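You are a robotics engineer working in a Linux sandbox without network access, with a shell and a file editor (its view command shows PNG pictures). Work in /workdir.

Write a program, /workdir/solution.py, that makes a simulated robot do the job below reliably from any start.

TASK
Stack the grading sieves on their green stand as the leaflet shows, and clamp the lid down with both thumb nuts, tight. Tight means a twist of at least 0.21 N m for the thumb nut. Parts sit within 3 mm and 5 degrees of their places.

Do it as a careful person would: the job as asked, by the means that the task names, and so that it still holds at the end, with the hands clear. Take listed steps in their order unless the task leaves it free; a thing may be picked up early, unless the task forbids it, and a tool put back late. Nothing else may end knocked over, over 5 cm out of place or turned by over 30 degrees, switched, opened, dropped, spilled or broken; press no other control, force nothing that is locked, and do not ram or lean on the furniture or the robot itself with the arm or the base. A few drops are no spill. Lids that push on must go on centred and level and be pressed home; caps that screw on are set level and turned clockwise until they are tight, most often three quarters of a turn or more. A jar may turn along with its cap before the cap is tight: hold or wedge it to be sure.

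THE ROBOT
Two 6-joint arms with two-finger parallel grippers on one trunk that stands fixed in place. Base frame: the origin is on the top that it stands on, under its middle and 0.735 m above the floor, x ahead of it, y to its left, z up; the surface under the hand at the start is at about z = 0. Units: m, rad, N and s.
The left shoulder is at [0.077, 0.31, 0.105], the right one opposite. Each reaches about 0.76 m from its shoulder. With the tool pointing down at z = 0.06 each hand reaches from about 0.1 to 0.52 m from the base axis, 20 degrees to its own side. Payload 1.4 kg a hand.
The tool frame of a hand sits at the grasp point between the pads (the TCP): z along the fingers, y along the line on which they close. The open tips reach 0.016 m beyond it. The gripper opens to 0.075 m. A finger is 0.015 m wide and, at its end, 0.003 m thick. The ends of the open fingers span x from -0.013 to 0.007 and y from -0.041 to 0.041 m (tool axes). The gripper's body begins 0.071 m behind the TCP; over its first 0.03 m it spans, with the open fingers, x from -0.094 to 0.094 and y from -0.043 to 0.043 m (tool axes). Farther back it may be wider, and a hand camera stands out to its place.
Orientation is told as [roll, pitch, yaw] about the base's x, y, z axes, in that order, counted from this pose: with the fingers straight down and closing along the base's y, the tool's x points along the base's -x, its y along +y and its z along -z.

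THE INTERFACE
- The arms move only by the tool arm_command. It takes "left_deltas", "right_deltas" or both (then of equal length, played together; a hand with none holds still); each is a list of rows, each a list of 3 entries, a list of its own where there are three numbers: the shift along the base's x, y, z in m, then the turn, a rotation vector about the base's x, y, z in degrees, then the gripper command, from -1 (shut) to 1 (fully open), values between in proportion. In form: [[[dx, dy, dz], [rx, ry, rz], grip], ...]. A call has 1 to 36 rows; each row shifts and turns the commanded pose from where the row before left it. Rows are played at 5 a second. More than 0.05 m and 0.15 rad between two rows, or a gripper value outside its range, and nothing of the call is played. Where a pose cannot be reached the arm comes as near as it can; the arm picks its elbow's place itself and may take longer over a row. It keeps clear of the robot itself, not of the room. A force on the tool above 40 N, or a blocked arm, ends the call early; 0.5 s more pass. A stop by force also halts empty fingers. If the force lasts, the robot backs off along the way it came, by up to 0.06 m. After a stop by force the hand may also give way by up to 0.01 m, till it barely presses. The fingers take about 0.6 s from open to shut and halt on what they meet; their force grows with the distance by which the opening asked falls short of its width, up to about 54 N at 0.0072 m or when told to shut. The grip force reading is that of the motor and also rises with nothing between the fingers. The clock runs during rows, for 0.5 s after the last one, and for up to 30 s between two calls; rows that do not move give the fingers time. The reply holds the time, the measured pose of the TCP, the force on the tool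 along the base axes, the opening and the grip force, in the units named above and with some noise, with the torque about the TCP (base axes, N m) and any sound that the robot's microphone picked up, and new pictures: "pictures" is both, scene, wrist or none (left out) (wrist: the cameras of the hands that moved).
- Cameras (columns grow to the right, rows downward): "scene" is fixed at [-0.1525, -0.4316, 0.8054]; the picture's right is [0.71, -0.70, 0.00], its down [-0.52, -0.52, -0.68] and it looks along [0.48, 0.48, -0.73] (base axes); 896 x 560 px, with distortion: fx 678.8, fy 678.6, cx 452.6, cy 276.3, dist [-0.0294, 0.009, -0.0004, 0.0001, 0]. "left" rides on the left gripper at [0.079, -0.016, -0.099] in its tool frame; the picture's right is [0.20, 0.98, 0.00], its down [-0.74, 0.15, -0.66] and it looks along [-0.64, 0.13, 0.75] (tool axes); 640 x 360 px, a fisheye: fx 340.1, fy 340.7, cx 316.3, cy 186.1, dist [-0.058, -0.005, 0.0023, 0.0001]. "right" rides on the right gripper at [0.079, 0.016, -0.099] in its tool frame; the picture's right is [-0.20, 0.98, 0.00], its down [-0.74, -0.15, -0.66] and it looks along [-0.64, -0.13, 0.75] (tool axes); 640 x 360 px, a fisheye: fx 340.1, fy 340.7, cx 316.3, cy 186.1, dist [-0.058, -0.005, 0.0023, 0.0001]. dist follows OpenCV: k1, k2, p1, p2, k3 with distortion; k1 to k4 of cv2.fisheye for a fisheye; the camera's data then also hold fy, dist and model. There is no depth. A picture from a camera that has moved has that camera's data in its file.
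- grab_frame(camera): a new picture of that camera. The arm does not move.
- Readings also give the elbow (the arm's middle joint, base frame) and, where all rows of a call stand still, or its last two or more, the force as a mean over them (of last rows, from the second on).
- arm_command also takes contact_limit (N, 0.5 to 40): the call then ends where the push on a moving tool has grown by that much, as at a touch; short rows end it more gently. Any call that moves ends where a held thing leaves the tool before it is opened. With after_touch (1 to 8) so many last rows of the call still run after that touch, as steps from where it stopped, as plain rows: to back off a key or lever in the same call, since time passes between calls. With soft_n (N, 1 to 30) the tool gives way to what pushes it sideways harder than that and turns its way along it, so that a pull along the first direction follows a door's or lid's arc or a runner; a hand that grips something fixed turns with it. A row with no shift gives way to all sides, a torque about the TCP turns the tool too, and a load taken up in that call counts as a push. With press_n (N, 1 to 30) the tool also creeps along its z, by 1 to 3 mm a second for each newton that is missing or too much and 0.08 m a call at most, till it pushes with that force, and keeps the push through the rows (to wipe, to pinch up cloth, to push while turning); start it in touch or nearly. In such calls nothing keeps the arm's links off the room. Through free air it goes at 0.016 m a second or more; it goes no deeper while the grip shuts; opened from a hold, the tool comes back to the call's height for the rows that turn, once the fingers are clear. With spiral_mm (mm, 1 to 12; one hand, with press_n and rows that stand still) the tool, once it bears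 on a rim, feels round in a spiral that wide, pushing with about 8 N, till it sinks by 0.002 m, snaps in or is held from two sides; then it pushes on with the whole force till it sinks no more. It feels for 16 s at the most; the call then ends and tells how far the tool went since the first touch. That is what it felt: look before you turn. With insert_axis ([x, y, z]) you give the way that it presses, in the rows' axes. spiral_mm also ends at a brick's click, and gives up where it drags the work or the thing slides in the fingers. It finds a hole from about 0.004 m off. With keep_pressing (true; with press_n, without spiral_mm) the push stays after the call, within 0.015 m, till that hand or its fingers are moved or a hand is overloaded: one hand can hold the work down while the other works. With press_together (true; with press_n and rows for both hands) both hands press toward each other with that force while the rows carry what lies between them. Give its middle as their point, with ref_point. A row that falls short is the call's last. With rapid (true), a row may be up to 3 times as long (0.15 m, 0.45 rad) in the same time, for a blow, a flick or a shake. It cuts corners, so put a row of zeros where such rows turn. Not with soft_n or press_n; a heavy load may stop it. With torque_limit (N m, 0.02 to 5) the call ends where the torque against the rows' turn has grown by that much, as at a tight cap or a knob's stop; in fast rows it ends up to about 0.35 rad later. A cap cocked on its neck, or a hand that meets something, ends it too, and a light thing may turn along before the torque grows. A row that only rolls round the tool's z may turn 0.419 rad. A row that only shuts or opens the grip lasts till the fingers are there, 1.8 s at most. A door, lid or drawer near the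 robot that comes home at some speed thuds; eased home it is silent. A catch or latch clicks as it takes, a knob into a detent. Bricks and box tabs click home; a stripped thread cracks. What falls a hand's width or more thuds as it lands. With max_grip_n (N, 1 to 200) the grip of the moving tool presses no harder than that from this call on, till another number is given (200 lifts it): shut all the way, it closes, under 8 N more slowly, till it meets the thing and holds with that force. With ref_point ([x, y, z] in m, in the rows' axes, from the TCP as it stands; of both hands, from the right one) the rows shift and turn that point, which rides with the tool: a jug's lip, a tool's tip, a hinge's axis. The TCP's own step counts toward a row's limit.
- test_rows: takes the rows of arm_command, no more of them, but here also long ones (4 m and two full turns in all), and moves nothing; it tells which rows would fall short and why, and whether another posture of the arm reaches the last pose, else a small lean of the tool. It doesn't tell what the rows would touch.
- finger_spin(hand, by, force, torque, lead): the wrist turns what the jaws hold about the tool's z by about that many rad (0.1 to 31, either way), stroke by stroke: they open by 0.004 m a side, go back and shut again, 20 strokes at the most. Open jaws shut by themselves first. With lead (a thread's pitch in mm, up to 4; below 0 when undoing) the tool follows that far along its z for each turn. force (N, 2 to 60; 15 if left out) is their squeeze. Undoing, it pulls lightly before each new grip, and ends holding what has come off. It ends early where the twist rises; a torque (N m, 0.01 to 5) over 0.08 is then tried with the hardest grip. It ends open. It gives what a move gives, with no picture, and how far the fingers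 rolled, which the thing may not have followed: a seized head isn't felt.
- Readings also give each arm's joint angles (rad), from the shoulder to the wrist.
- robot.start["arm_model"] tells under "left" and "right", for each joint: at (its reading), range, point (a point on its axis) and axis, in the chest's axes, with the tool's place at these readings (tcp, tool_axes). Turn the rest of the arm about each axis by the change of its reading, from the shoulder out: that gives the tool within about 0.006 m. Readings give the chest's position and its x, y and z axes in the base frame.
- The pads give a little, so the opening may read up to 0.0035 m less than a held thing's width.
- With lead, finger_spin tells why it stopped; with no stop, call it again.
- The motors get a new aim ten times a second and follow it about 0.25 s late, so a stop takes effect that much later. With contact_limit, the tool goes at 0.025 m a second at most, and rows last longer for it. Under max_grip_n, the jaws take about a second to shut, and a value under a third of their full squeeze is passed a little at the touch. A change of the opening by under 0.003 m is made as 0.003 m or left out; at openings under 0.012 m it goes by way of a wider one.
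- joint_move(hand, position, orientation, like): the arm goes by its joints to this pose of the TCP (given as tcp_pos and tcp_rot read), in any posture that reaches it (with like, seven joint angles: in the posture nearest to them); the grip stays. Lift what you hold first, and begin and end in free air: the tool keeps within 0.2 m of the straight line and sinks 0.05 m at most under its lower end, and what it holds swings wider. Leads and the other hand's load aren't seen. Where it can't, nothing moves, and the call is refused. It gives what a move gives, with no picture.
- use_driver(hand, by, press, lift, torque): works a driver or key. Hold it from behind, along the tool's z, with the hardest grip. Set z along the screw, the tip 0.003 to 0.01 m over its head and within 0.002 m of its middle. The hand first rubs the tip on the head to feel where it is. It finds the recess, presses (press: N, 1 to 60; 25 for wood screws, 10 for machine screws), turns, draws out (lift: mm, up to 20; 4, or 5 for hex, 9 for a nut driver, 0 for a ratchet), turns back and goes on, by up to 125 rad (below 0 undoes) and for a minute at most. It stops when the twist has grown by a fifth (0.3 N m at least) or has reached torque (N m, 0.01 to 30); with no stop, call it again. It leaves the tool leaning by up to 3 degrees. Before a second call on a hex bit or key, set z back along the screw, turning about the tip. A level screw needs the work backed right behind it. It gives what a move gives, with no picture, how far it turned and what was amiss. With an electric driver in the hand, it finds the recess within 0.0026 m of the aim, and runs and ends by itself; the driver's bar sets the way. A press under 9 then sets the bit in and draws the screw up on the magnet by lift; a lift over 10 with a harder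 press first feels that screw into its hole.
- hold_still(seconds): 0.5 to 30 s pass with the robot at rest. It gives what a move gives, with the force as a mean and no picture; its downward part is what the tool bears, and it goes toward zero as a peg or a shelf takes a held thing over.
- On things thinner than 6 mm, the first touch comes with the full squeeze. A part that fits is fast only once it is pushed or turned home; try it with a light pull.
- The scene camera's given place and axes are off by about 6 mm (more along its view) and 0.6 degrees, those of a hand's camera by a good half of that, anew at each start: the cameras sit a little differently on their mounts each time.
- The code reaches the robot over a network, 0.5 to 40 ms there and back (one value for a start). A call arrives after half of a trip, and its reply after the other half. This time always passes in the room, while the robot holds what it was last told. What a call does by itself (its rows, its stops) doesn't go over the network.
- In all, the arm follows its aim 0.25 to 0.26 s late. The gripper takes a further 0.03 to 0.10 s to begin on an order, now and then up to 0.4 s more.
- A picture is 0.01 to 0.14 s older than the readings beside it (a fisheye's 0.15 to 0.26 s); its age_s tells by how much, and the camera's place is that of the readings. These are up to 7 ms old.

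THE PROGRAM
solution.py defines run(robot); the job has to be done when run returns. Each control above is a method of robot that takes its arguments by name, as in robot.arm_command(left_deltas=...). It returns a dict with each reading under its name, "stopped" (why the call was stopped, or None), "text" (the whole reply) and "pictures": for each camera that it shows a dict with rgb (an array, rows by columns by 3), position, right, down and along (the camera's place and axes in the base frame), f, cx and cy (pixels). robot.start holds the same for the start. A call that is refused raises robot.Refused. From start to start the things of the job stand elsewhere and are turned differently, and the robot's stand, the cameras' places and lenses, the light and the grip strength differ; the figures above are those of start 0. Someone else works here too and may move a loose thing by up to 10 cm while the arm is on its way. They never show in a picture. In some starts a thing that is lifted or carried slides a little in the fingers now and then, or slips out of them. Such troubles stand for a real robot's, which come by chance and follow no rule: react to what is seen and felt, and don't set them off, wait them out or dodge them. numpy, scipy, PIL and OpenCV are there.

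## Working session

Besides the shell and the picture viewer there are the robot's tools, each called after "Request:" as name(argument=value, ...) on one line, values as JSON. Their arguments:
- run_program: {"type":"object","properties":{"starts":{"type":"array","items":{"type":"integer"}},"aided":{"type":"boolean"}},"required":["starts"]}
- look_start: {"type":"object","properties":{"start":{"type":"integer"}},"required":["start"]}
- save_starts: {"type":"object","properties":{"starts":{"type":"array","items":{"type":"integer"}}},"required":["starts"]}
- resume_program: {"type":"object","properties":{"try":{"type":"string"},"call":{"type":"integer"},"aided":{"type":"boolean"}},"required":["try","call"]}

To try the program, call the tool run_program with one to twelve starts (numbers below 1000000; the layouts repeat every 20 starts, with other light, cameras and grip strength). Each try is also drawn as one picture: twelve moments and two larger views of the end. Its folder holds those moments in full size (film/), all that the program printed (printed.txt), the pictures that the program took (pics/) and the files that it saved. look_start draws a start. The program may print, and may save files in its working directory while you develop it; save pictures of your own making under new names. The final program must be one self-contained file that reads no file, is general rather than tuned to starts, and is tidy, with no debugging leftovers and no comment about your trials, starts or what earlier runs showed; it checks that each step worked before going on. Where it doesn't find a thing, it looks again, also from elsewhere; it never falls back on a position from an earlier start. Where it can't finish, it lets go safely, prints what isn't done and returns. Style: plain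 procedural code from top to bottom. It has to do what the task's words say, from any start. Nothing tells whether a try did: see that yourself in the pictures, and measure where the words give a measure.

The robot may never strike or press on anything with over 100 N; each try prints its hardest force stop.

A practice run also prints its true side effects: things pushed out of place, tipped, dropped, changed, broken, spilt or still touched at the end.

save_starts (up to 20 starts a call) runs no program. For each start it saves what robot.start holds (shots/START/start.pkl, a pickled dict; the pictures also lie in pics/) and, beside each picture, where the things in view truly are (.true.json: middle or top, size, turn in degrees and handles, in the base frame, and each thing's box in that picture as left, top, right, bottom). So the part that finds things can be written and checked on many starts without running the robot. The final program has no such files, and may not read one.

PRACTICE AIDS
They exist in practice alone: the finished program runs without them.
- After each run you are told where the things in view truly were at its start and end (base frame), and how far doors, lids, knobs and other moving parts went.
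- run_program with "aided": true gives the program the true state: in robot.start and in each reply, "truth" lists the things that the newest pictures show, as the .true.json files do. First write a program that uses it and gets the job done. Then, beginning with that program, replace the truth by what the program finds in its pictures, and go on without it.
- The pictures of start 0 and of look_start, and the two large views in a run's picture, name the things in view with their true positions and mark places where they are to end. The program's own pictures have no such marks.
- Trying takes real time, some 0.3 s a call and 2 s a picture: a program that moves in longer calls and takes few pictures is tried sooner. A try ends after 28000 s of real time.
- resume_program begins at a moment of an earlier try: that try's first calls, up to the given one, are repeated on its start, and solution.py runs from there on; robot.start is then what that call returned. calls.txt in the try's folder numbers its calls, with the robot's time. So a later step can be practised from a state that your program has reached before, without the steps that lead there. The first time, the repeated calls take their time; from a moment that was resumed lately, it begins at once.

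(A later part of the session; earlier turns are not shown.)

View /workdir/runs/059_start611/film.png

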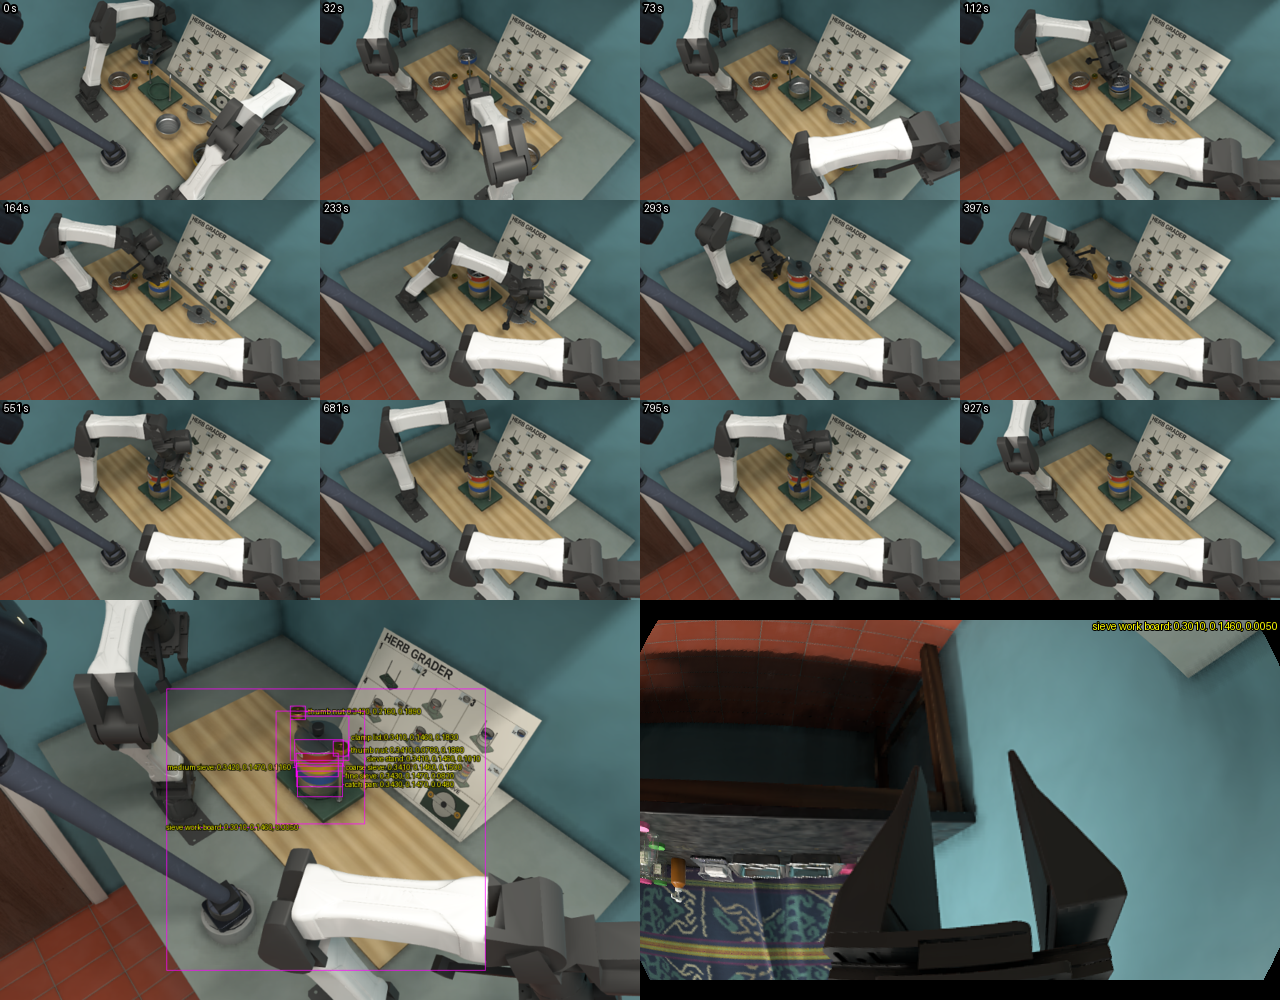

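```bash
cd /workdir; sed -n 140,700p solution.py
```

```text
    shoulder = arm_foot(hand) + R @ [0.02, 0, 0.105]
    R = R @ ry(q[1])
    elbow = shoulder + R @ [0, 0, 0.264]
    R = R @ ry(q[2] - np.pi / 2)
    bend = elbow + R @ [0.245, 0, 0.06]
    R = R @ ry(q[3] - np.pi / 2)
    wrist = bend + R @ [0, 0, -0.074]
    R2 = R @ rx(q[4]) @ rz(q[5])
    points = np.array([arm_foot(hand), shoulder, elbow, bend, wrist, wrist])
    axes = np.array([UP, across, across, across, R[:, 0], R2[:, 2]])
    return points, axes, (wrist + R2 @ [-0.044, 0, -0.1663], R2 @ DOWN_POSE)


def tool_pose(hand, q):
    return arm_chain(hand, q)[2]


def joints_for(hand, pose):
    """Joint angles for the pose; they may lie outside the joints' ranges."""
    p, R = pose
    wrist = p - R @ [0.044, 0, 0.1663] - arm_foot(hand)
    q0 = np.arctan2(wrist[1], wrist[0])
    M = rz(-q0) @ R @ DOWN_POSE
    pitch = np.arctan2(M[0, 2], M[2, 2])
    r = np.hypot(wrist[0], wrist[1]) + 0.074 * np.sin(pitch) - 0.02
    h = wrist[2] + 0.074 * np.cos(pitch) - 0.105
    upper, fore = 0.264, np.hypot(0.245, 0.06)
    c = (r * r + h * h - upper ** 2 - fore ** 2) / (2 * upper * fore)
    bend = np.arccos(np.clip(c, -1, 1))
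    q1 = np.arctan2(r, h) - np.arctan2(fore * np.sin(bend), upper + fore * np.cos(bend))
    q2 = bend + np.arctan2(0.06, 0.245) - 2 * max(c - 1, 0)
    return np.array([q0, q1, q2, pitch + np.pi - q1 - q2, -np.arcsin(np.clip(M[1, 2], -1, 1)),
                     np.arctan2(M[1, 0], M[1, 1])])


def read_pose(hand):
    a = state["reading"][hand + "_tcp_rot"]
    return np.array(state["reading"][hand + "_tcp_pos"], float), rz(a[2]) @ ry(a[1]) @ rx(a[0]) @ DOWN_POSE


def opening(hand):
    return max(state["reading"][hand + "_opening"], 0.0)


# ---------------------------------------------------------------- how far a hand is off its readings

def error_basis(hand, pose):
    """Joint angles, and how errors in the joints, the tool and the base would show at this read pose."""
    q = joints_for(hand, pose)
    points, axes, _ = arm_chain(hand, np.clip(q, Q_LOW, Q_HIGH))
    joints = np.vstack([np.cross(axes, pose[0] - points).T, axes.T])
    tool = np.kron(np.diag([0.004, 0.05]), pose[1])
    base = np.diag([0.008, 0.008, 0.003, 0.008, 0.008, 0.012])
    return q, joints, np.hstack([joints * 0.012, tool, base]), state["looks"]


def error_kernel(a, b):
    dq = a[0] - b[0]
    K = a[2] @ b[2].T + (a[1] * (0.012 ** 2 * np.exp(-0.5 * (dq / 0.7) ** 2))) @ b[1].T
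    local = np.exp(-0.5 * (dq @ dq) / 0.4 ** 2) + 0.4 * np.exp(-abs(a[3] - b[3]) / 3.0)
    return K + np.diag([0.0012 ** 2] * 3 + [0.004 ** 2] * 3) * local


def note_error(hand, basis, L, y):
    """Adds what a picture told of the hand's error e, in the form y = L e + noise of size one."""
    seen = state["errors"][hand] = state["errors"][hand][-23:] + [(basis, L, y)]
    K = np.block([[La @ error_kernel(a, b) @ Lb.T for b, Lb, _ in seen] for a, La, _ in seen])
    inverse = np.linalg.inv(K + np.eye(len(K)))
    state["solved"][hand] = inverse, inverse @ np.concatenate([s[2] for s in seen])
    state["offset"][hand] = compose(invert(true_pose(hand)), read_pose(hand))


def hand_error(hand, pose):
    """Mean and covariance of the nudge from this read pose to the true one (a Gaussian process)."""
    a = error_basis(hand, pose)
    if not state["errors"][hand]:
        return np.zeros(6), error_kernel(a, a)
    inverse, weights = state["solved"][hand]
    k = np.hstack([error_kernel(a, b) @ L.T for b, L, _ in state["errors"][hand]])
    return k @ weights, error_kernel(a, a) - k @ inverse @ k.T


def true_pose(hand):
    pose = read_pose(hand)
    return nudged(pose, hand_error(hand, pose)[0])


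def as_read(hand, pose):
    """What the motors read when the tool truly has this pose."""
    guess = pose
    for _ in range(2):
        guess = nudged(pose, -hand_error(hand, guess)[0])
    return guess


# ---------------------------------------------------------------- cameras

def camera(picture):
    """Lens, given pose and the features of a picture: log red/blue, log green/red and log brightness."""
    logs = np.log(cv2.GaussianBlur(picture["rgb"].astype(np.float32), (0, 0), 0.8) + 12)
    axes = np.array([picture["right"], picture["down"], picture["along"]], float).T
    return {"pose": (np.array(picture["position"], float), axes), "rgb": picture["rgb"],
            "f": np.array([picture["f"], picture.get("fy", picture["f"])]), "c": np.array([picture["cx"], picture["cy"]]),
            "dist": np.array(picture.get("dist", np.zeros(5)), float), "fisheye": picture.get("model") == "fisheye",
            "features": np.dstack([logs[..., 0] - logs[..., 2], logs[..., 1] - logs[..., 0], logs.mean(2)])}


def stretch(cam, t):
    k = cam["dist"]
    if cam["fisheye"]:
        return 1 + t * (k[0] + t * (k[1] + t * (k[2] + t * k[3])))
    return 1 + t * (k[0] + t * (k[1] + t * k[4]))


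def project(cam, pose, P):
    X = (np.asarray(P, float) - pose[0]) @ pose[1]
    r = np.hypot(X[..., 0], X[..., 1]) + 1e-12
    a = np.arctan2(r, X[..., 2])
    a = a if cam["fisheye"] else np.tan(np.minimum(a, 1.3))
    return X[..., :2] * (a * stretch(cam, np.minimum(a * a, 2.0)) / r)[..., None] * cam["f"] + cam["c"]


def sample(image, pixels, outside=0):
    g = np.asarray(pixels, np.float32)
    flat = g if g.ndim == 3 else g[None]
    values = cv2.remap(image, flat[..., 0], flat[..., 1], cv2.INTER_LINEAR, borderValue=(outside,) * 3)
    return values if g.ndim == 3 else values[0]


# ---------------------------------------------------------------- edge models
# An edge is an array with a row for each point: place (3), tangent (3), outward direction (3), the change of the
# features on going outward (3; zeros for any change), and the radius by which the edge is rounded (1).

LEAFLET_SLOPE = ry(np.arctan2(LEAFLET_LEAN, LEAFLET_TOP))
ANY, LIGHTER, DARKER = (0, 0, 0), (0, 0, 1), (0, 0, -1)
OFF_WOOD, OFF_GREEN, OFF_STEEL, OFF_BRASS = (-1, 0, 0), (0.3, -0.8, 0.1), (1, 0, 0), (-0.7, 0, 0.2)
OFF_BAND = {"fine": (0.7, -0.3, 0), "medium": (-0.6, 0, 0), "coarse": (-0.3, 0.6, 0)}


def edge(P, T, out, change, rounding=0.0):
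    rows = np.empty((len(P), 13))
    rows[:, :3], rows[:, 3:6], rows[:, 6:9], rows[:, 9:12], rows[:, 12] = P, T, out, change, rounding
    return rows


def line_edge(a, b, n, out, change, rounding=0.0):
    a, b = np.asarray(a, float), np.asarray(b, float)
    return edge(a + (b - a) * ((np.arange(n) + 0.5) / n)[:, None], unit(b - a), out, change, rounding)


def ring_edge(pose, height, radius, n, change, arc=(0, np.pi), rounding=0.0, out=(1, 0)):
    """An arc, given by its middle and half its angle; out is the outward direction's radial and upward part."""
    a = arc[0] + arc[1] * ((2 * np.arange(n) + 1) / n - 1)
    c, s, (x, y, z) = np.cos(a)[:, None], np.sin(a)[:, None], pose[1].T
    radial = c * x + s * y
    P = pose[0] + z * height + (radius - rounding * out[0]) * radial
    return edge(P, c * y - s * x, out[0] * radial + out[1] * z, change, rounding)


def in_sight(eye, pose, radius):
    """The arcs of a cylinder that face the eye and that face away from it."""
    d = pose[1].T @ (eye - pose[0])
    a, half = np.arctan2(d[1], d[0]), np.arccos(min(radius / (np.hypot(d[0], d[1]) + 1e-9), 0.9))
    return (a, half - 0.12), (a + np.pi, np.pi - half)


def flank_edges(eye, pose, low, high, radius, n, change):
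    """Both sides of a cylinder's outline."""
    z = pose[1][:, 2]
    out = unit(np.cross(z, pose[0] - eye))
    return np.vstack([line_edge(pose[0] + z * low, pose[0] + z * high, n, s * out, change, radius) for s in (1, -1)])


def slab_edges(eye, pose, half, low, high, spacing, change, rounding=0.0):
    """The outline of a flat box as seen from above."""
    edges = []
    for k in range(4):
        out, along = (pose[1] @ rz(k * np.pi / 2)).T[:2]
        middle = pose[0] + out * (half[k % 2] - rounding)
        middle = middle + pose[1][:, 2] * (low + rounding if (eye - middle) @ out > 0 else high - rounding)
        reach = along * (half[1 - k % 2] - 2 * rounding - 0.001)
        count = int(2 * half[1 - k % 2] / spacing + 0.37)
        edges.append(line_edge(middle - reach, middle + reach, count, out, change, rounding))
    return np.vstack(edges)


def finger_edges(gap):
    """The fingers' outlines in the tool's frame."""
    corners = np.array([[8.2, 1.7, 11], [8.2, 6.1, -13.8], [8.3, 21.1, -50], [-10.8, -1.0, 3.3], [-63.9, 2.4, -54.8]]) * 1e-3
    edges = []
    for s in (1, -1):
        P = (corners + [0, gap / 2, 0]) * [1, s, 1]
        edges += [line_edge(P[0], P[1], 12, [0, s, 0], LIGHTER), line_edge(P[1], P[2], 24, [0, s, 0], LIGHTER),
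                  line_edge(P[3], P[4], 24, [0, -s, 0], LIGHTER)]
    return np.vstack(edges)


def finger_mask(cam, mount, gap):
    """The pixels that the gripper covers."""
    mask = np.zeros(cam["rgb"].shape[:2], np.uint8)
    tip = [[8, 0, 16], [8, 3, 16], [0, 0, 16], [8, 6, -14], [8, 0, -14], [-26, 0, -14], [-24, 5, -14]]
    root = [[8, 6, -14], [8, 0, -14], [-26, 0, -14], [8, 22, -50], [8, 23, -64], [8, 2, -64], [-70, 2, -60], [-70, 23, -64]]
    hulls = [(np.array(h) * 1e-3 + [0, gap / 2, 0]) * [1, s, 1] for h in (tip, root) for s in (1, -1)]
    hulls.append(np.array([[0.008, y, z] for y in np.linspace(-0.05, 0.05, 5) for z in (-0.064, -0.085)]))
    for P in hulls:
        cv2.fillConvexPoly(mask, cv2.convexHull(np.round(project(cam, mount, P)).astype(np.int32)), 1)
    return np.maximum(cv2.dilate(mask, np.ones((7, 7))), lens_mask(cam))


def lens_mask(cam):
    """The dark corners of a fisheye picture."""
    v, u = np.indices(cam["rgb"].shape[:2])
    return (cam["fisheye"] & (np.hypot(u - cam["c"][0], v - cam["c"][1]) > 0.97 * cam["f"][0])).astype(np.uint8)


def hidden(eye, P, solids):
    """Which points lie behind one of the solids: (pose, a cylinder's radius or a box's half sizes, low, high)."""
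    behind = np.zeros(len(P), bool)
    end = 1 - 0.002 / np.linalg.norm(P - eye, axis=1)
    for pose, size, low, high in solids:
        e, d = (eye - pose[0]) @ pose[1], (P - eye) @ pose[1] + 1e-12
        if np.isscalar(size):
            a, b = (d[:, :2] ** 2).sum(1), d[:, :2] @ e[:2]
            root = np.sqrt(np.maximum(b * b - a * (e[:2] @ e[:2] - size ** 2), 0))
            spans = [((-b - root) / a, (-b + root) / a)]
        else:
            spans = [((-size[i] - e[i]) / d[:, i], (size[i] - e[i]) / d[:, i]) for i in (0, 1)]
        spans = np.sort(spans + [((low - e[2]) / d[:, 2], (high - e[2]) / d[:, 2])], axis=1)
        behind |= np.maximum(spans[:, 0].max(0), 0) < np.minimum(spans[:, 1].min(0), end)
    return behind


# ---------------------------------------------------------------- fitting models to a picture

def edge_places(eye, rows):
    across = unit(np.cross(rows[:, 3:6], rows[:, :3] - eye))
    return rows[:, :3] + across * (rows[:, 12] * np.sign((across * rows[:, 6:9]).sum(1)))[:, None]


def thinned(pixels):
    """Picks points so that they lie some pixels apart."""
    way = np.cumsum(np.linalg.norm(np.diff(pixels, axis=0, prepend=pixels[:1]), axis=1)) // 2.5
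    return np.diff(way, prepend=-1) > 0


def edge_peaks(cam, mask, pixels, normals, change, reach):
    """Across each model point: the offsets searched, how much each looks like its edge, and the exact offsets."""
    steps = np.arange(-reach - 1, reach + 1.01, 0.5)
    grid = pixels[:, None] + steps[None, :, None] * normals[:, None]
    along = (normals[:, ::-1] * [1, -1])[:, None]
    profile = sum(sample(cam["features"], grid + a * along) for a in (-1.3, 0, 1.3)) / 3
    slope = profile[:, 4:] - profile[:, :-4]
    steps, grid = steps[2:-2], grid[:, 2:-2]
    any_change = np.linalg.norm(slope * [1, 1, 0.7], axis=2)
    strength = np.where(change.any(1)[:, None], (slope * change[:, None]).sum(2), any_change)
    before, here, after = strength[:, :-2], strength[:, 1:-1], strength[:, 2:]
    found = (here > before) & (here >= after) & (here > 0.04) & (sample(mask, grid, 1)[:, 1:-1] == 0)
    exact = steps[1:-1] + np.where(found, 0.25 * (before - after) / np.minimum(before - 2 * here + after, -1e-9), 0)
    return steps[1:-1], found * np.minimum(here / 0.14, 1), exact


def coarse_search(steps, peaks, J, offset, cov, precision, reach):
    """The step of the parameters that puts most model points on edges, by random search that narrows down."""
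    step, rows = np.zeros(J.shape[1]), np.arange(len(J))
    for blur in np.geomspace(max(reach / 6, 1.5), 1.2, 6):
        near = gaussian_filter1d(maximum_filter1d(peaks, int(2 * blur) | 1, axis=1), 1.4 * blur, axis=1)
        near[:, [0, -1]] = 0
        X = chance.multivariate_normal(step, cov, 1200)
        X[0] = step
        index = np.clip(np.round((X @ J.T - steps[0]) * 2).astype(int), 0, len(steps) - 1)
        score = near[rows, index].sum(1) - (((X + offset) @ precision) * (X + offset)).sum(1)
        top = X[np.argsort(-score)[:40]]
        step, cov = top[:12].mean(0), 1.3 * np.cov(top.T).reshape(cov.shape)
    return step


def fit_edges(cam, model, mean, cov, mask, start=None, spread=None):
    """Finds x for which model(x) = (camera pose, {name: edge}, solids) lies on the picture's edges.

    mean and cov tell what is known beforehand; the search begins at start and covers spread.
    Returns x, its covariance, the picture's own evidence (normal equations about x), and for each name the
    number of points in view and the share of them that lie on an edge.
    """
    x, precision = np.array(mean if start is None else start, float), np.linalg.inv(cov)
    spread = cov if spread is None else spread
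    size = np.array(mask.shape[::-1])
    mask = cv2.copyMakeBorder(mask[3:-3, 3:-3], 3, 3, 3, 3, cv2.BORDER_CONSTANT, value=1)

    def pixels_at(x, count):
        pose, edges, _ = model(x)
        return np.resize(project(cam, pose, edge_places(pose[0], np.vstack(list(edges.values())))), (count, 2))

    for share in (1.0, 0.1, 0.0, 0.0):
        pose, edges, solids = model(x)
        rows = np.vstack(list(edges.values()))
        names = np.concatenate([[name] * len(e) for name, e in edges.items()])
        P = edge_places(pose[0], rows)
        u = project(cam, pose, P)
        normals = unit(project(cam, pose, P + 1e-4 * rows[:, 3:6]) - u)[:, ::-1] * [1, -1]
        normals *= np.sign(((project(cam, pose, P + 1e-4 * rows[:, 6:9]) - u) * normals).sum(1))[:, None]
        J = np.stack([((pixels_at(x + 1e-6 * e, len(u)) - u) * normals).sum(1) / 1e-6 for e in np.eye(len(x))], 1)
        steady = np.abs(J).max(1) < 3e4  # points jump where a face turns out of sight
        keep = (u > 2).all(1) & (u < size - 3).all(1) & ((P - pose[0]) @ pose[1][:, 2] > 0)
        keep &= steady & ~hidden(pose[0], P, solids) & thinned(u)
        if share == 0:
            keep &= sample(mask, u, 1) == 0
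        if keep.sum() < 8:
            return {"x": x, "cov": cov, "A": 0 * cov, "b": 0 * x, "quality": 0.0, "seen": {name: (0, 0.0) for name in edges}}
        u, normals, J, rows, names = u[keep], normals[keep], J[keep], rows[keep], names[keep]
        reach = int(np.clip(3 * np.percentile(np.sqrt(share * ((J @ spread) * J).sum(1)), 90), 5, 70))
        steps, peaks, exact = edge_peaks(cam, mask, u, normals, rows[:, 9:12], reach)
        step = coarse_search(steps, peaks, J, x - mean, share * spread, precision, reach) if reach > 5 else 0 * x
        for width in (2.5, 2, 1.5, 1.2, 1, 1):
            misses = exact - (J @ step)[:, None]
            nearest = np.arange(len(u)), (peaks * np.exp(-0.5 * (misses / (1.3 * width)) ** 2)).argmax(1)
            miss = misses[nearest]
            weight = 0.7 * peaks[nearest] / (1 + (miss / width) ** 2) ** 2
            A, b = (J * weight[:, None]).T @ J, (J * weight[:, None]).T @ miss
            last = np.linalg.solve(A + precision, b - precision @ (x + step - mean))
            step = step + last
        x = x + step
    hit = (peaks[nearest] > 0) & (np.abs(miss) < 1.5)
    counts = {name: int((names == name).sum()) for name in edges}
    seen = {name: (count, float(hit[names == name].sum() / max(count, 1))) for name, count in counts.items()}
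    quality = float((peaks[nearest] * np.exp(-0.5 * miss ** 2)).mean())
    return {"x": x, "cov": np.linalg.inv(A + precision), "A": A, "b": b - A @ last, "quality": quality, "seen": seen}


def agreement(fit, names):
    """The number of these edges' points that were confirmed, and their share of those in view."""
    hits = sum(fit["seen"][name][0] * fit["seen"][name][1] for name in names)
    return hits, hits / max(sum(fit["seen"][name][0] for name in names), 1)


def best_fit(names, *arguments, start, spread):
    """Fits as fit_edges does, and searches again more widely while the named edges agree badly."""
    fits = []
    for scale in (1, 0.4, 3, 6):
        fits.append(fit_edges(*arguments, start=start, spread=spread * scale))
        if agreement(fits[-1], names)[1] > 0.75:
            break
    return max(fits, key=lambda fit: agreement(fit, names)[0])


def find_mount(hand, cam):
    """The camera's pose in the tool's frame, from where it sees the open fingers."""
    s = SIDE[hand]
    along, right = unit(np.array([-0.6428, s * 0.1334, 0.7543])), np.array([s * 0.2032, 0.9791, 0])
    right = unit(right - along * (right @ along))
    drawn = np.array([0.079, -s * 0.0165, -0.0987]), np.array([right, np.cross(along, right), along]).T
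    edges, cov = {"fingers": finger_edges(opening(hand))}, np.diag([0.0035 ** 2] * 3 + [0.004 ** 2] * 3)
    fit = fit_edges(cam, lambda x: (nudged(drawn, x), edges, []), np.zeros(6), cov, lens_mask(cam))
    return nudged(drawn, fit["x"])


# ---------------------------------------------------------------- models of the things
# A thing's pose has its origin in the middle of its foot; world["things"] holds those that are not in a hand.

def all_poses():
    return {**{name: world[name] for name in ("board", "stand", "leaflet") if name in world}, **world["things"]}


def all_solids(but=None):
    return [solid for name, pose in all_poses().items() if name != but for solid in solids_of(name, pose)]


def rod_foot(k, stand=None):
    stand = stand or world["stand"]
    return stand[0] + stand[1][:, 1] * ROD_OFFSET * k


def board_edges(eye, pose):
    return slab_edges(eye, pose, BOARD_HALF, 0, BOARD_TOP, 0.01, OFF_WOOD)


def leaflet_edges(_, pose):
    corners = [pose[0] + pose[1] @ [LEAFLET_LEAN * up, LEAFLET_HALF * side, LEAFLET_TOP * up]
               for up, side in ((0, 1), (0, -1), (1, -1), (1, 1))]
    return np.vstack([line_edge(a, b, 30, unit(a + b - corners[0] - corners[2]), DARKER)
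                      for a, b in zip(corners, corners[1:] + corners[:1])])


def stand_edges(eye, pose):
    edges = {"plate": slab_edges(eye, pose, PLATE_HALF, PLATE_LOW, PLATE_TOP, 0.005, OFF_GREEN, PLATE_ROUND)}
    near, far = in_sight(eye, pose, SEAT_OUTER)
    edges["seat"] = np.vstack([ring_edge(pose, SEAT_TOP, SEAT_OUTER, 20, DARKER, near),
                               ring_edge(pose, SEAT_TOP, SEAT_INNER, 20, LIGHTER, (far[0], 1.1))])
    rods = [(rod_foot(k, pose), pose[1]) for k in (1, -1)]
    edges["rods"] = np.vstack([flank_edges(eye, rod, 0.04, 0.165, ROD_RADIUS, 20, ANY) for rod in rods])
    edges["tips"] = np.vstack([flank_edges(eye, rod, 0.165, ROD_TOP - 0.002, THREAD_RADIUS, 12, ANY) for rod in rods])
    return edges


def sieve_edges(eye, name, pose):
    near, far = in_sight(eye, pose, RIM_RADIUS)
    band = OFF_BAND.get(name, ANY)
    edges = [flank_edges(eye, pose, BAND_LOW, BAND_HIGH, RIM_RADIUS, 6, band)]
    if name in OFF_BAND:
        edges += [ring_edge(pose, z, RIM_RADIUS, 24, band, near, out=(0, s)) for z, s in ((BAND_LOW, -1), (BAND_HIGH, 1))]
    if name not in world["stack"][1:]:
        edges.append(ring_edge(pose, SHOULDER, RIM_RADIUS, 12 if name in OFF_BAND else 24, ANY, near))
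    if name not in world["stack"][:-1]:
        edges += [ring_edge(pose, SIEVE_HEIGHT - BEAD, RIM_RADIUS, 44, ANY, far, BEAD),
                  ring_edge(pose, BEAD_LOW, RIM_RADIUS, 20, OFF_STEEL, near),
                  ring_edge(pose, SIEVE_HEIGHT - BEAD, MOUTH_RADIUS, 20, ANY, near, BEAD, (-1, 0))]
    return np.vstack(edges)


def lid_edges(eye, pose):
    holes = [ring_edge(shifted(pose, pose[1][:, 0] * ROD_OFFSET * k), BAR_TOP, HOLE_RADIUS, 14, ANY) for k in (1, -1)]
    discs = [ring_edge(pose, LID_DISC, DISC_RADIUS, 30, ANY, (k * np.pi / 2, 1.2)) for k in (1, -1)]
    bar = slab_edges(eye, pose, BAR_HALF, BAR_TOP, BAR_TOP, 0.003, ANY)
    facing = ((eye - bar[:, :3]) * bar[:, 6:9]).sum(1) > 0
    beyond = np.abs((bar[:, :3] - pose[0]) @ pose[1][:, 0]) > RIM_RADIUS
    under = bar[beyond] - np.r_[pose[1][:, 2] * (BAR_TOP - BAR_LOW), np.zeros(10)]
    far = in_sight(eye, pose, KNOB_RADIUS)[1]
    return np.vstack(holes + discs + [bar[facing | beyond], under[facing[beyond]],
                                      ring_edge(pose, KNOB_TOP - KNOB_ROUND, KNOB_RADIUS, 12, LIGHTER, far, KNOB_ROUND),
                                      flank_edges(eye, pose, KNOB_TOP - 0.014, KNOB_TOP - 0.002, KNOB_RADIUS, 4, LIGHTER)])


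def drum_edges(eye, pose, low, high, radius, n, change):
    """The outline of a cylinder: the arc of its lower end, that of its upper end, and its flanks."""
    arcs = in_sight(eye, pose, radius)
    level = pose[1][:, 2] @ (eye - pose[0])
    return [ring_edge(pose, low, radius, n, change, arcs[int(level < low)], out=(1, -1)),
            ring_edge(pose, high, radius, n, change, arcs[int(level > high)], out=(1, 1)),
            flank_edges(eye, pose, low, high, radius, n // 6, change)]


def face_in_sight(eye, nut):
    """The height of that end of a nut which the eye sees."""
    return NUT_HEIGHT * (nut[1][:, 2] @ (eye - nut[0]) > NUT_HEIGHT / 2)


def nut_edges(eye, pose):
    face, near = face_in_sight(eye, pose), in_sight(eye, pose, NUT_RADIUS)[0]
    hub = ring_edge(pose, 0, HUB_RADIUS, 14, OFF_BRASS, near, out=(1, -1)) if face else ring_edge(pose, 0, HUB_RADIUS, 20, ANY)
    bore = ring_edge(pose, face, BORE_RADIUS, 10, ANY)
    brim = ring_edge(pose, max(face, HUB_HEIGHT), NUT_RADIUS, 14, ANY, near)
    return np.vstack(drum_edges(eye, pose, HUB_HEIGHT, NUT_HEIGHT, NUT_RADIUS, 24, OFF_BRASS) + [hub, bore, brim])


def edges_of(eye, name, pose):
    if name == "stand":
        return stand_edges(eye, pose)
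    if name in ROUND_PARTS:
        return {name: sieve_edges(eye, name, pose)}
    return {name: {"board": board_edges, "leaflet": leaflet_edges, "lid": lid_edges}.get(name, nut_edges)(eye, pose)}


def solids_of(name, pose):
    """Cylinders and boxes that a thing fills."""
    if name == "leaflet":
        return [(compose(pose, (np.array([0.003, 0, 0]), LEAFLET_SLOPE)), (0.001, LEAFLET_HALF - 0.002), 0, LEAFLET_TOP)]
    if name == "board":
        return [(pose, np.subtract(BOARD_HALF, 0.001), 0, BOARD_TOP - 0.001)]
    if name == "stand":
        return [(pose, np.subtract(PLATE_HALF, 0.002), PLATE_LOW, PLATE_TOP - 0.002)]
    if name in ROUND_PARTS:
        return [(pose, RIM_RADIUS - 0.003, SHOULDER, SIEVE_HEIGHT - 0.004)]
    if name == "lid":
        return [(pose, RIM_RADIUS - 0.001, 0.008, LID_DISC - 0.001),
                (pose, np.subtract(BAR_HALF, 0.0005), BAR_LOW + 0.0005, BAR_TOP - 0.0005),
                (pose, KNOB_RADIUS - 0.001, BAR_TOP + 0.004, KNOB_TOP - 0.001)]
    return [(pose, NUT_RADIUS - 0.0006, HUB_HEIGHT + 0.0004, NUT_HEIGHT - 0.0004),
            (pose, HUB_RADIUS - 0.0006, 0.0004, HUB_HEIGHT)]


def nudged_thing(name, pose, x):
    """A thing's pose shifted by x[:3], and turned by x[3:] about its own axes at the height at which it is gripped."""
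    pivot = (SIEVE_HEIGHT if name in ORDER else KNOB_TOP - 0.01 if name == "lid" else 0.012) * UP
    turn = rot(x[3:])
    return compose(shifted(pose, x[:3]), (pivot - turn @ pivot, turn))


def look(hand, free=None):
    """Takes a wrist picture and learns the hand's true pose from it.

    free gives things, lying or held, whose poses are found too: {name: six spreads of shift and turn}.
    Returns the fit; its "poses" are those things' poses. The caller decides whether to believe them.
    """
    cam = camera(still_picture(hand))
    free, mount, read, held = free or {}, state["mount"][hand], read_pose(hand), state["held"][hand]
    state["looks"] += 1
    error, error_cov = hand_error(hand, read)
    loose = np.ravel(list(free.values()))
    fixed = [name for name in ["board", "stand"] + world["stack"] if name not in free]

    def poses_at(x):
        tool = nudged(read, x)
        poses = all_poses()
        if held:
            poses[held[0]] = compose(tool, held[1])
        if len(x) > 6:
            nudges = np.zeros(len(loose))
            nudges[loose > 0] = x[6:]
            poses.update({name: nudged_thing(name, poses[name], nudge) for name, nudge in zip(free, nudges.reshape(-1, 6))})
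        return compose(tool, mount), poses

    def model(x):
        eye, poses = poses_at(x)
        drawn = fixed + [name for name in free if len(x) > 6 or name in ["board", "stand"] + world["stack"]]
        return (eye, {part: rows for name in drawn for part, rows in edges_of(eye[0], name, poses[name]).items()},
                [solid for name, pose in poses.items() for solid in solids_of(name, pose)])

    marks = ["board", "plate", "seat", "rods"] + world["stack"]
    mask = finger_mask(cam, mount, opening(hand))
    fit = best_fit(marks, cam, model, error, error_cov, mask, start=error, spread=2 * error_cov)
    extra = np.diag(loose[loose > 0] ** 2)
    if free:
        rest = np.zeros(len(extra))
        start, near = (fit["x"], fit["cov"]) if agreement(fit, marks)[1] > 0.5 else (error, error_cov)
        fit = best_fit(free, cam, model, np.r_[error, rest], block_diag(error_cov, extra), mask,
                       start=np.r_[start, rest], spread=block_diag(near, extra))
    fit["eye"], fit["poses"] = poses_at(fit["x"])
    fit.update(cam=cam, mask=mask, tool=nudged(read, fit["x"]))
    fit["located"] = any(hits > 20 and share > 0.55 for hits, share in (agreement(fit, marks), agreement(fit, fit["seen"])))
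    if fit["located"]:
        A, b, extra = fit["A"], fit["b"], np.linalg.inv(extra)
        gain = A[:6, 6:] @ np.linalg.inv(A[6:, 6:] + extra)
        values, vectors = np.linalg.eigh(A[:6, :6] - gain @ A[6:, :6])
        roots = np.sqrt(np.maximum(values, 1e-3))
        L = (vectors * roots).T
        pull = b[:6] - gain @ (b[6:] - extra @ fit["x"][6:])
        note_error(hand, error_basis(hand, read), L, L @ fit["x"][:6] + vectors.T @ pull / roots)
    return fit


# ---------------------------------------------------------------- clearance

def hand_balls(hand, gap, held):
    """Balls (x, y, z, radius in the tool's frame) that fill the gripper, its camera and what it holds."""
    finger = np.array([[4, 2, 12, 3], [2, 3, 4, 5], [-6, 2, 2, 4], [2, 4, -8, 6], [-14, 3, -9, 5], [0, 7, -22, 8],
                       [-13, 6, -22, 8], [-27, 4, -22, 7], [-2, 11, -38, 10], [-20, 10, -38, 10], [-40, 7, -38, 9],
                       [-4, 13, -55, 12], [-29, 13, -55, 12], [-54, 12, -54, 13], [-74, 12, -63, 14],
                       [-85, 12, -74, 13]]) * 1e-3
    finger = finger + [0, gap / 2, 0, 0]
    side = -SIDE[hand]
    body = [[x, y, -76, 13] for x in (-82, -56, -30, -4) for y in (-32, -11, 11, 32)]
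    body += [[-44, 0, z, 32] for z in (-105, -135, -166)] + [[-80, 0, -105, 20]]
    body += [[86, 17 * side, -107, 20], [62, 13 * side, -112, 10], [42, 10 * side, -116, 10],
             [22, 7 * side, -120, 10], [2, 4 * side, -124, 10]]
    balls = [finger, finger * [1, -1, 1, 1], np.array(body) * 1e-3]
    if held:
        own = thing_balls(held[0])
        balls.append(np.c_[held[1][0] + own[:, :3] @ held[1][1].T, own[:, 3]])
    return np.vstack(balls)


def thing_balls(name):
    a = np.linspace(0, 2 * np.pi, 20, endpoint=False)
    ring = np.c_[np.cos(a), np.sin(a), 0 * a, 0 * a]
    if name in ORDER:
        return np.vstack([ring * (RIM_RADIUS - 0.008) + [0, 0, z, 0.008] for z in (0.008, 0.021, 0.034)])
    if name == "lid":
        bar = [[x * k, 0, 0.014, 0.011] for x in (0.058, 0.073) for k in (1, -1)]
        return np.vstack([ring * (RIM_RADIUS - 0.006) + [0, 0, 0.006, 0.006], bar, [[0, 0, 0.029, 0.014]]])
    return ring[::2] * 0.008 + [0, 0, 0.01, 0.008]
```

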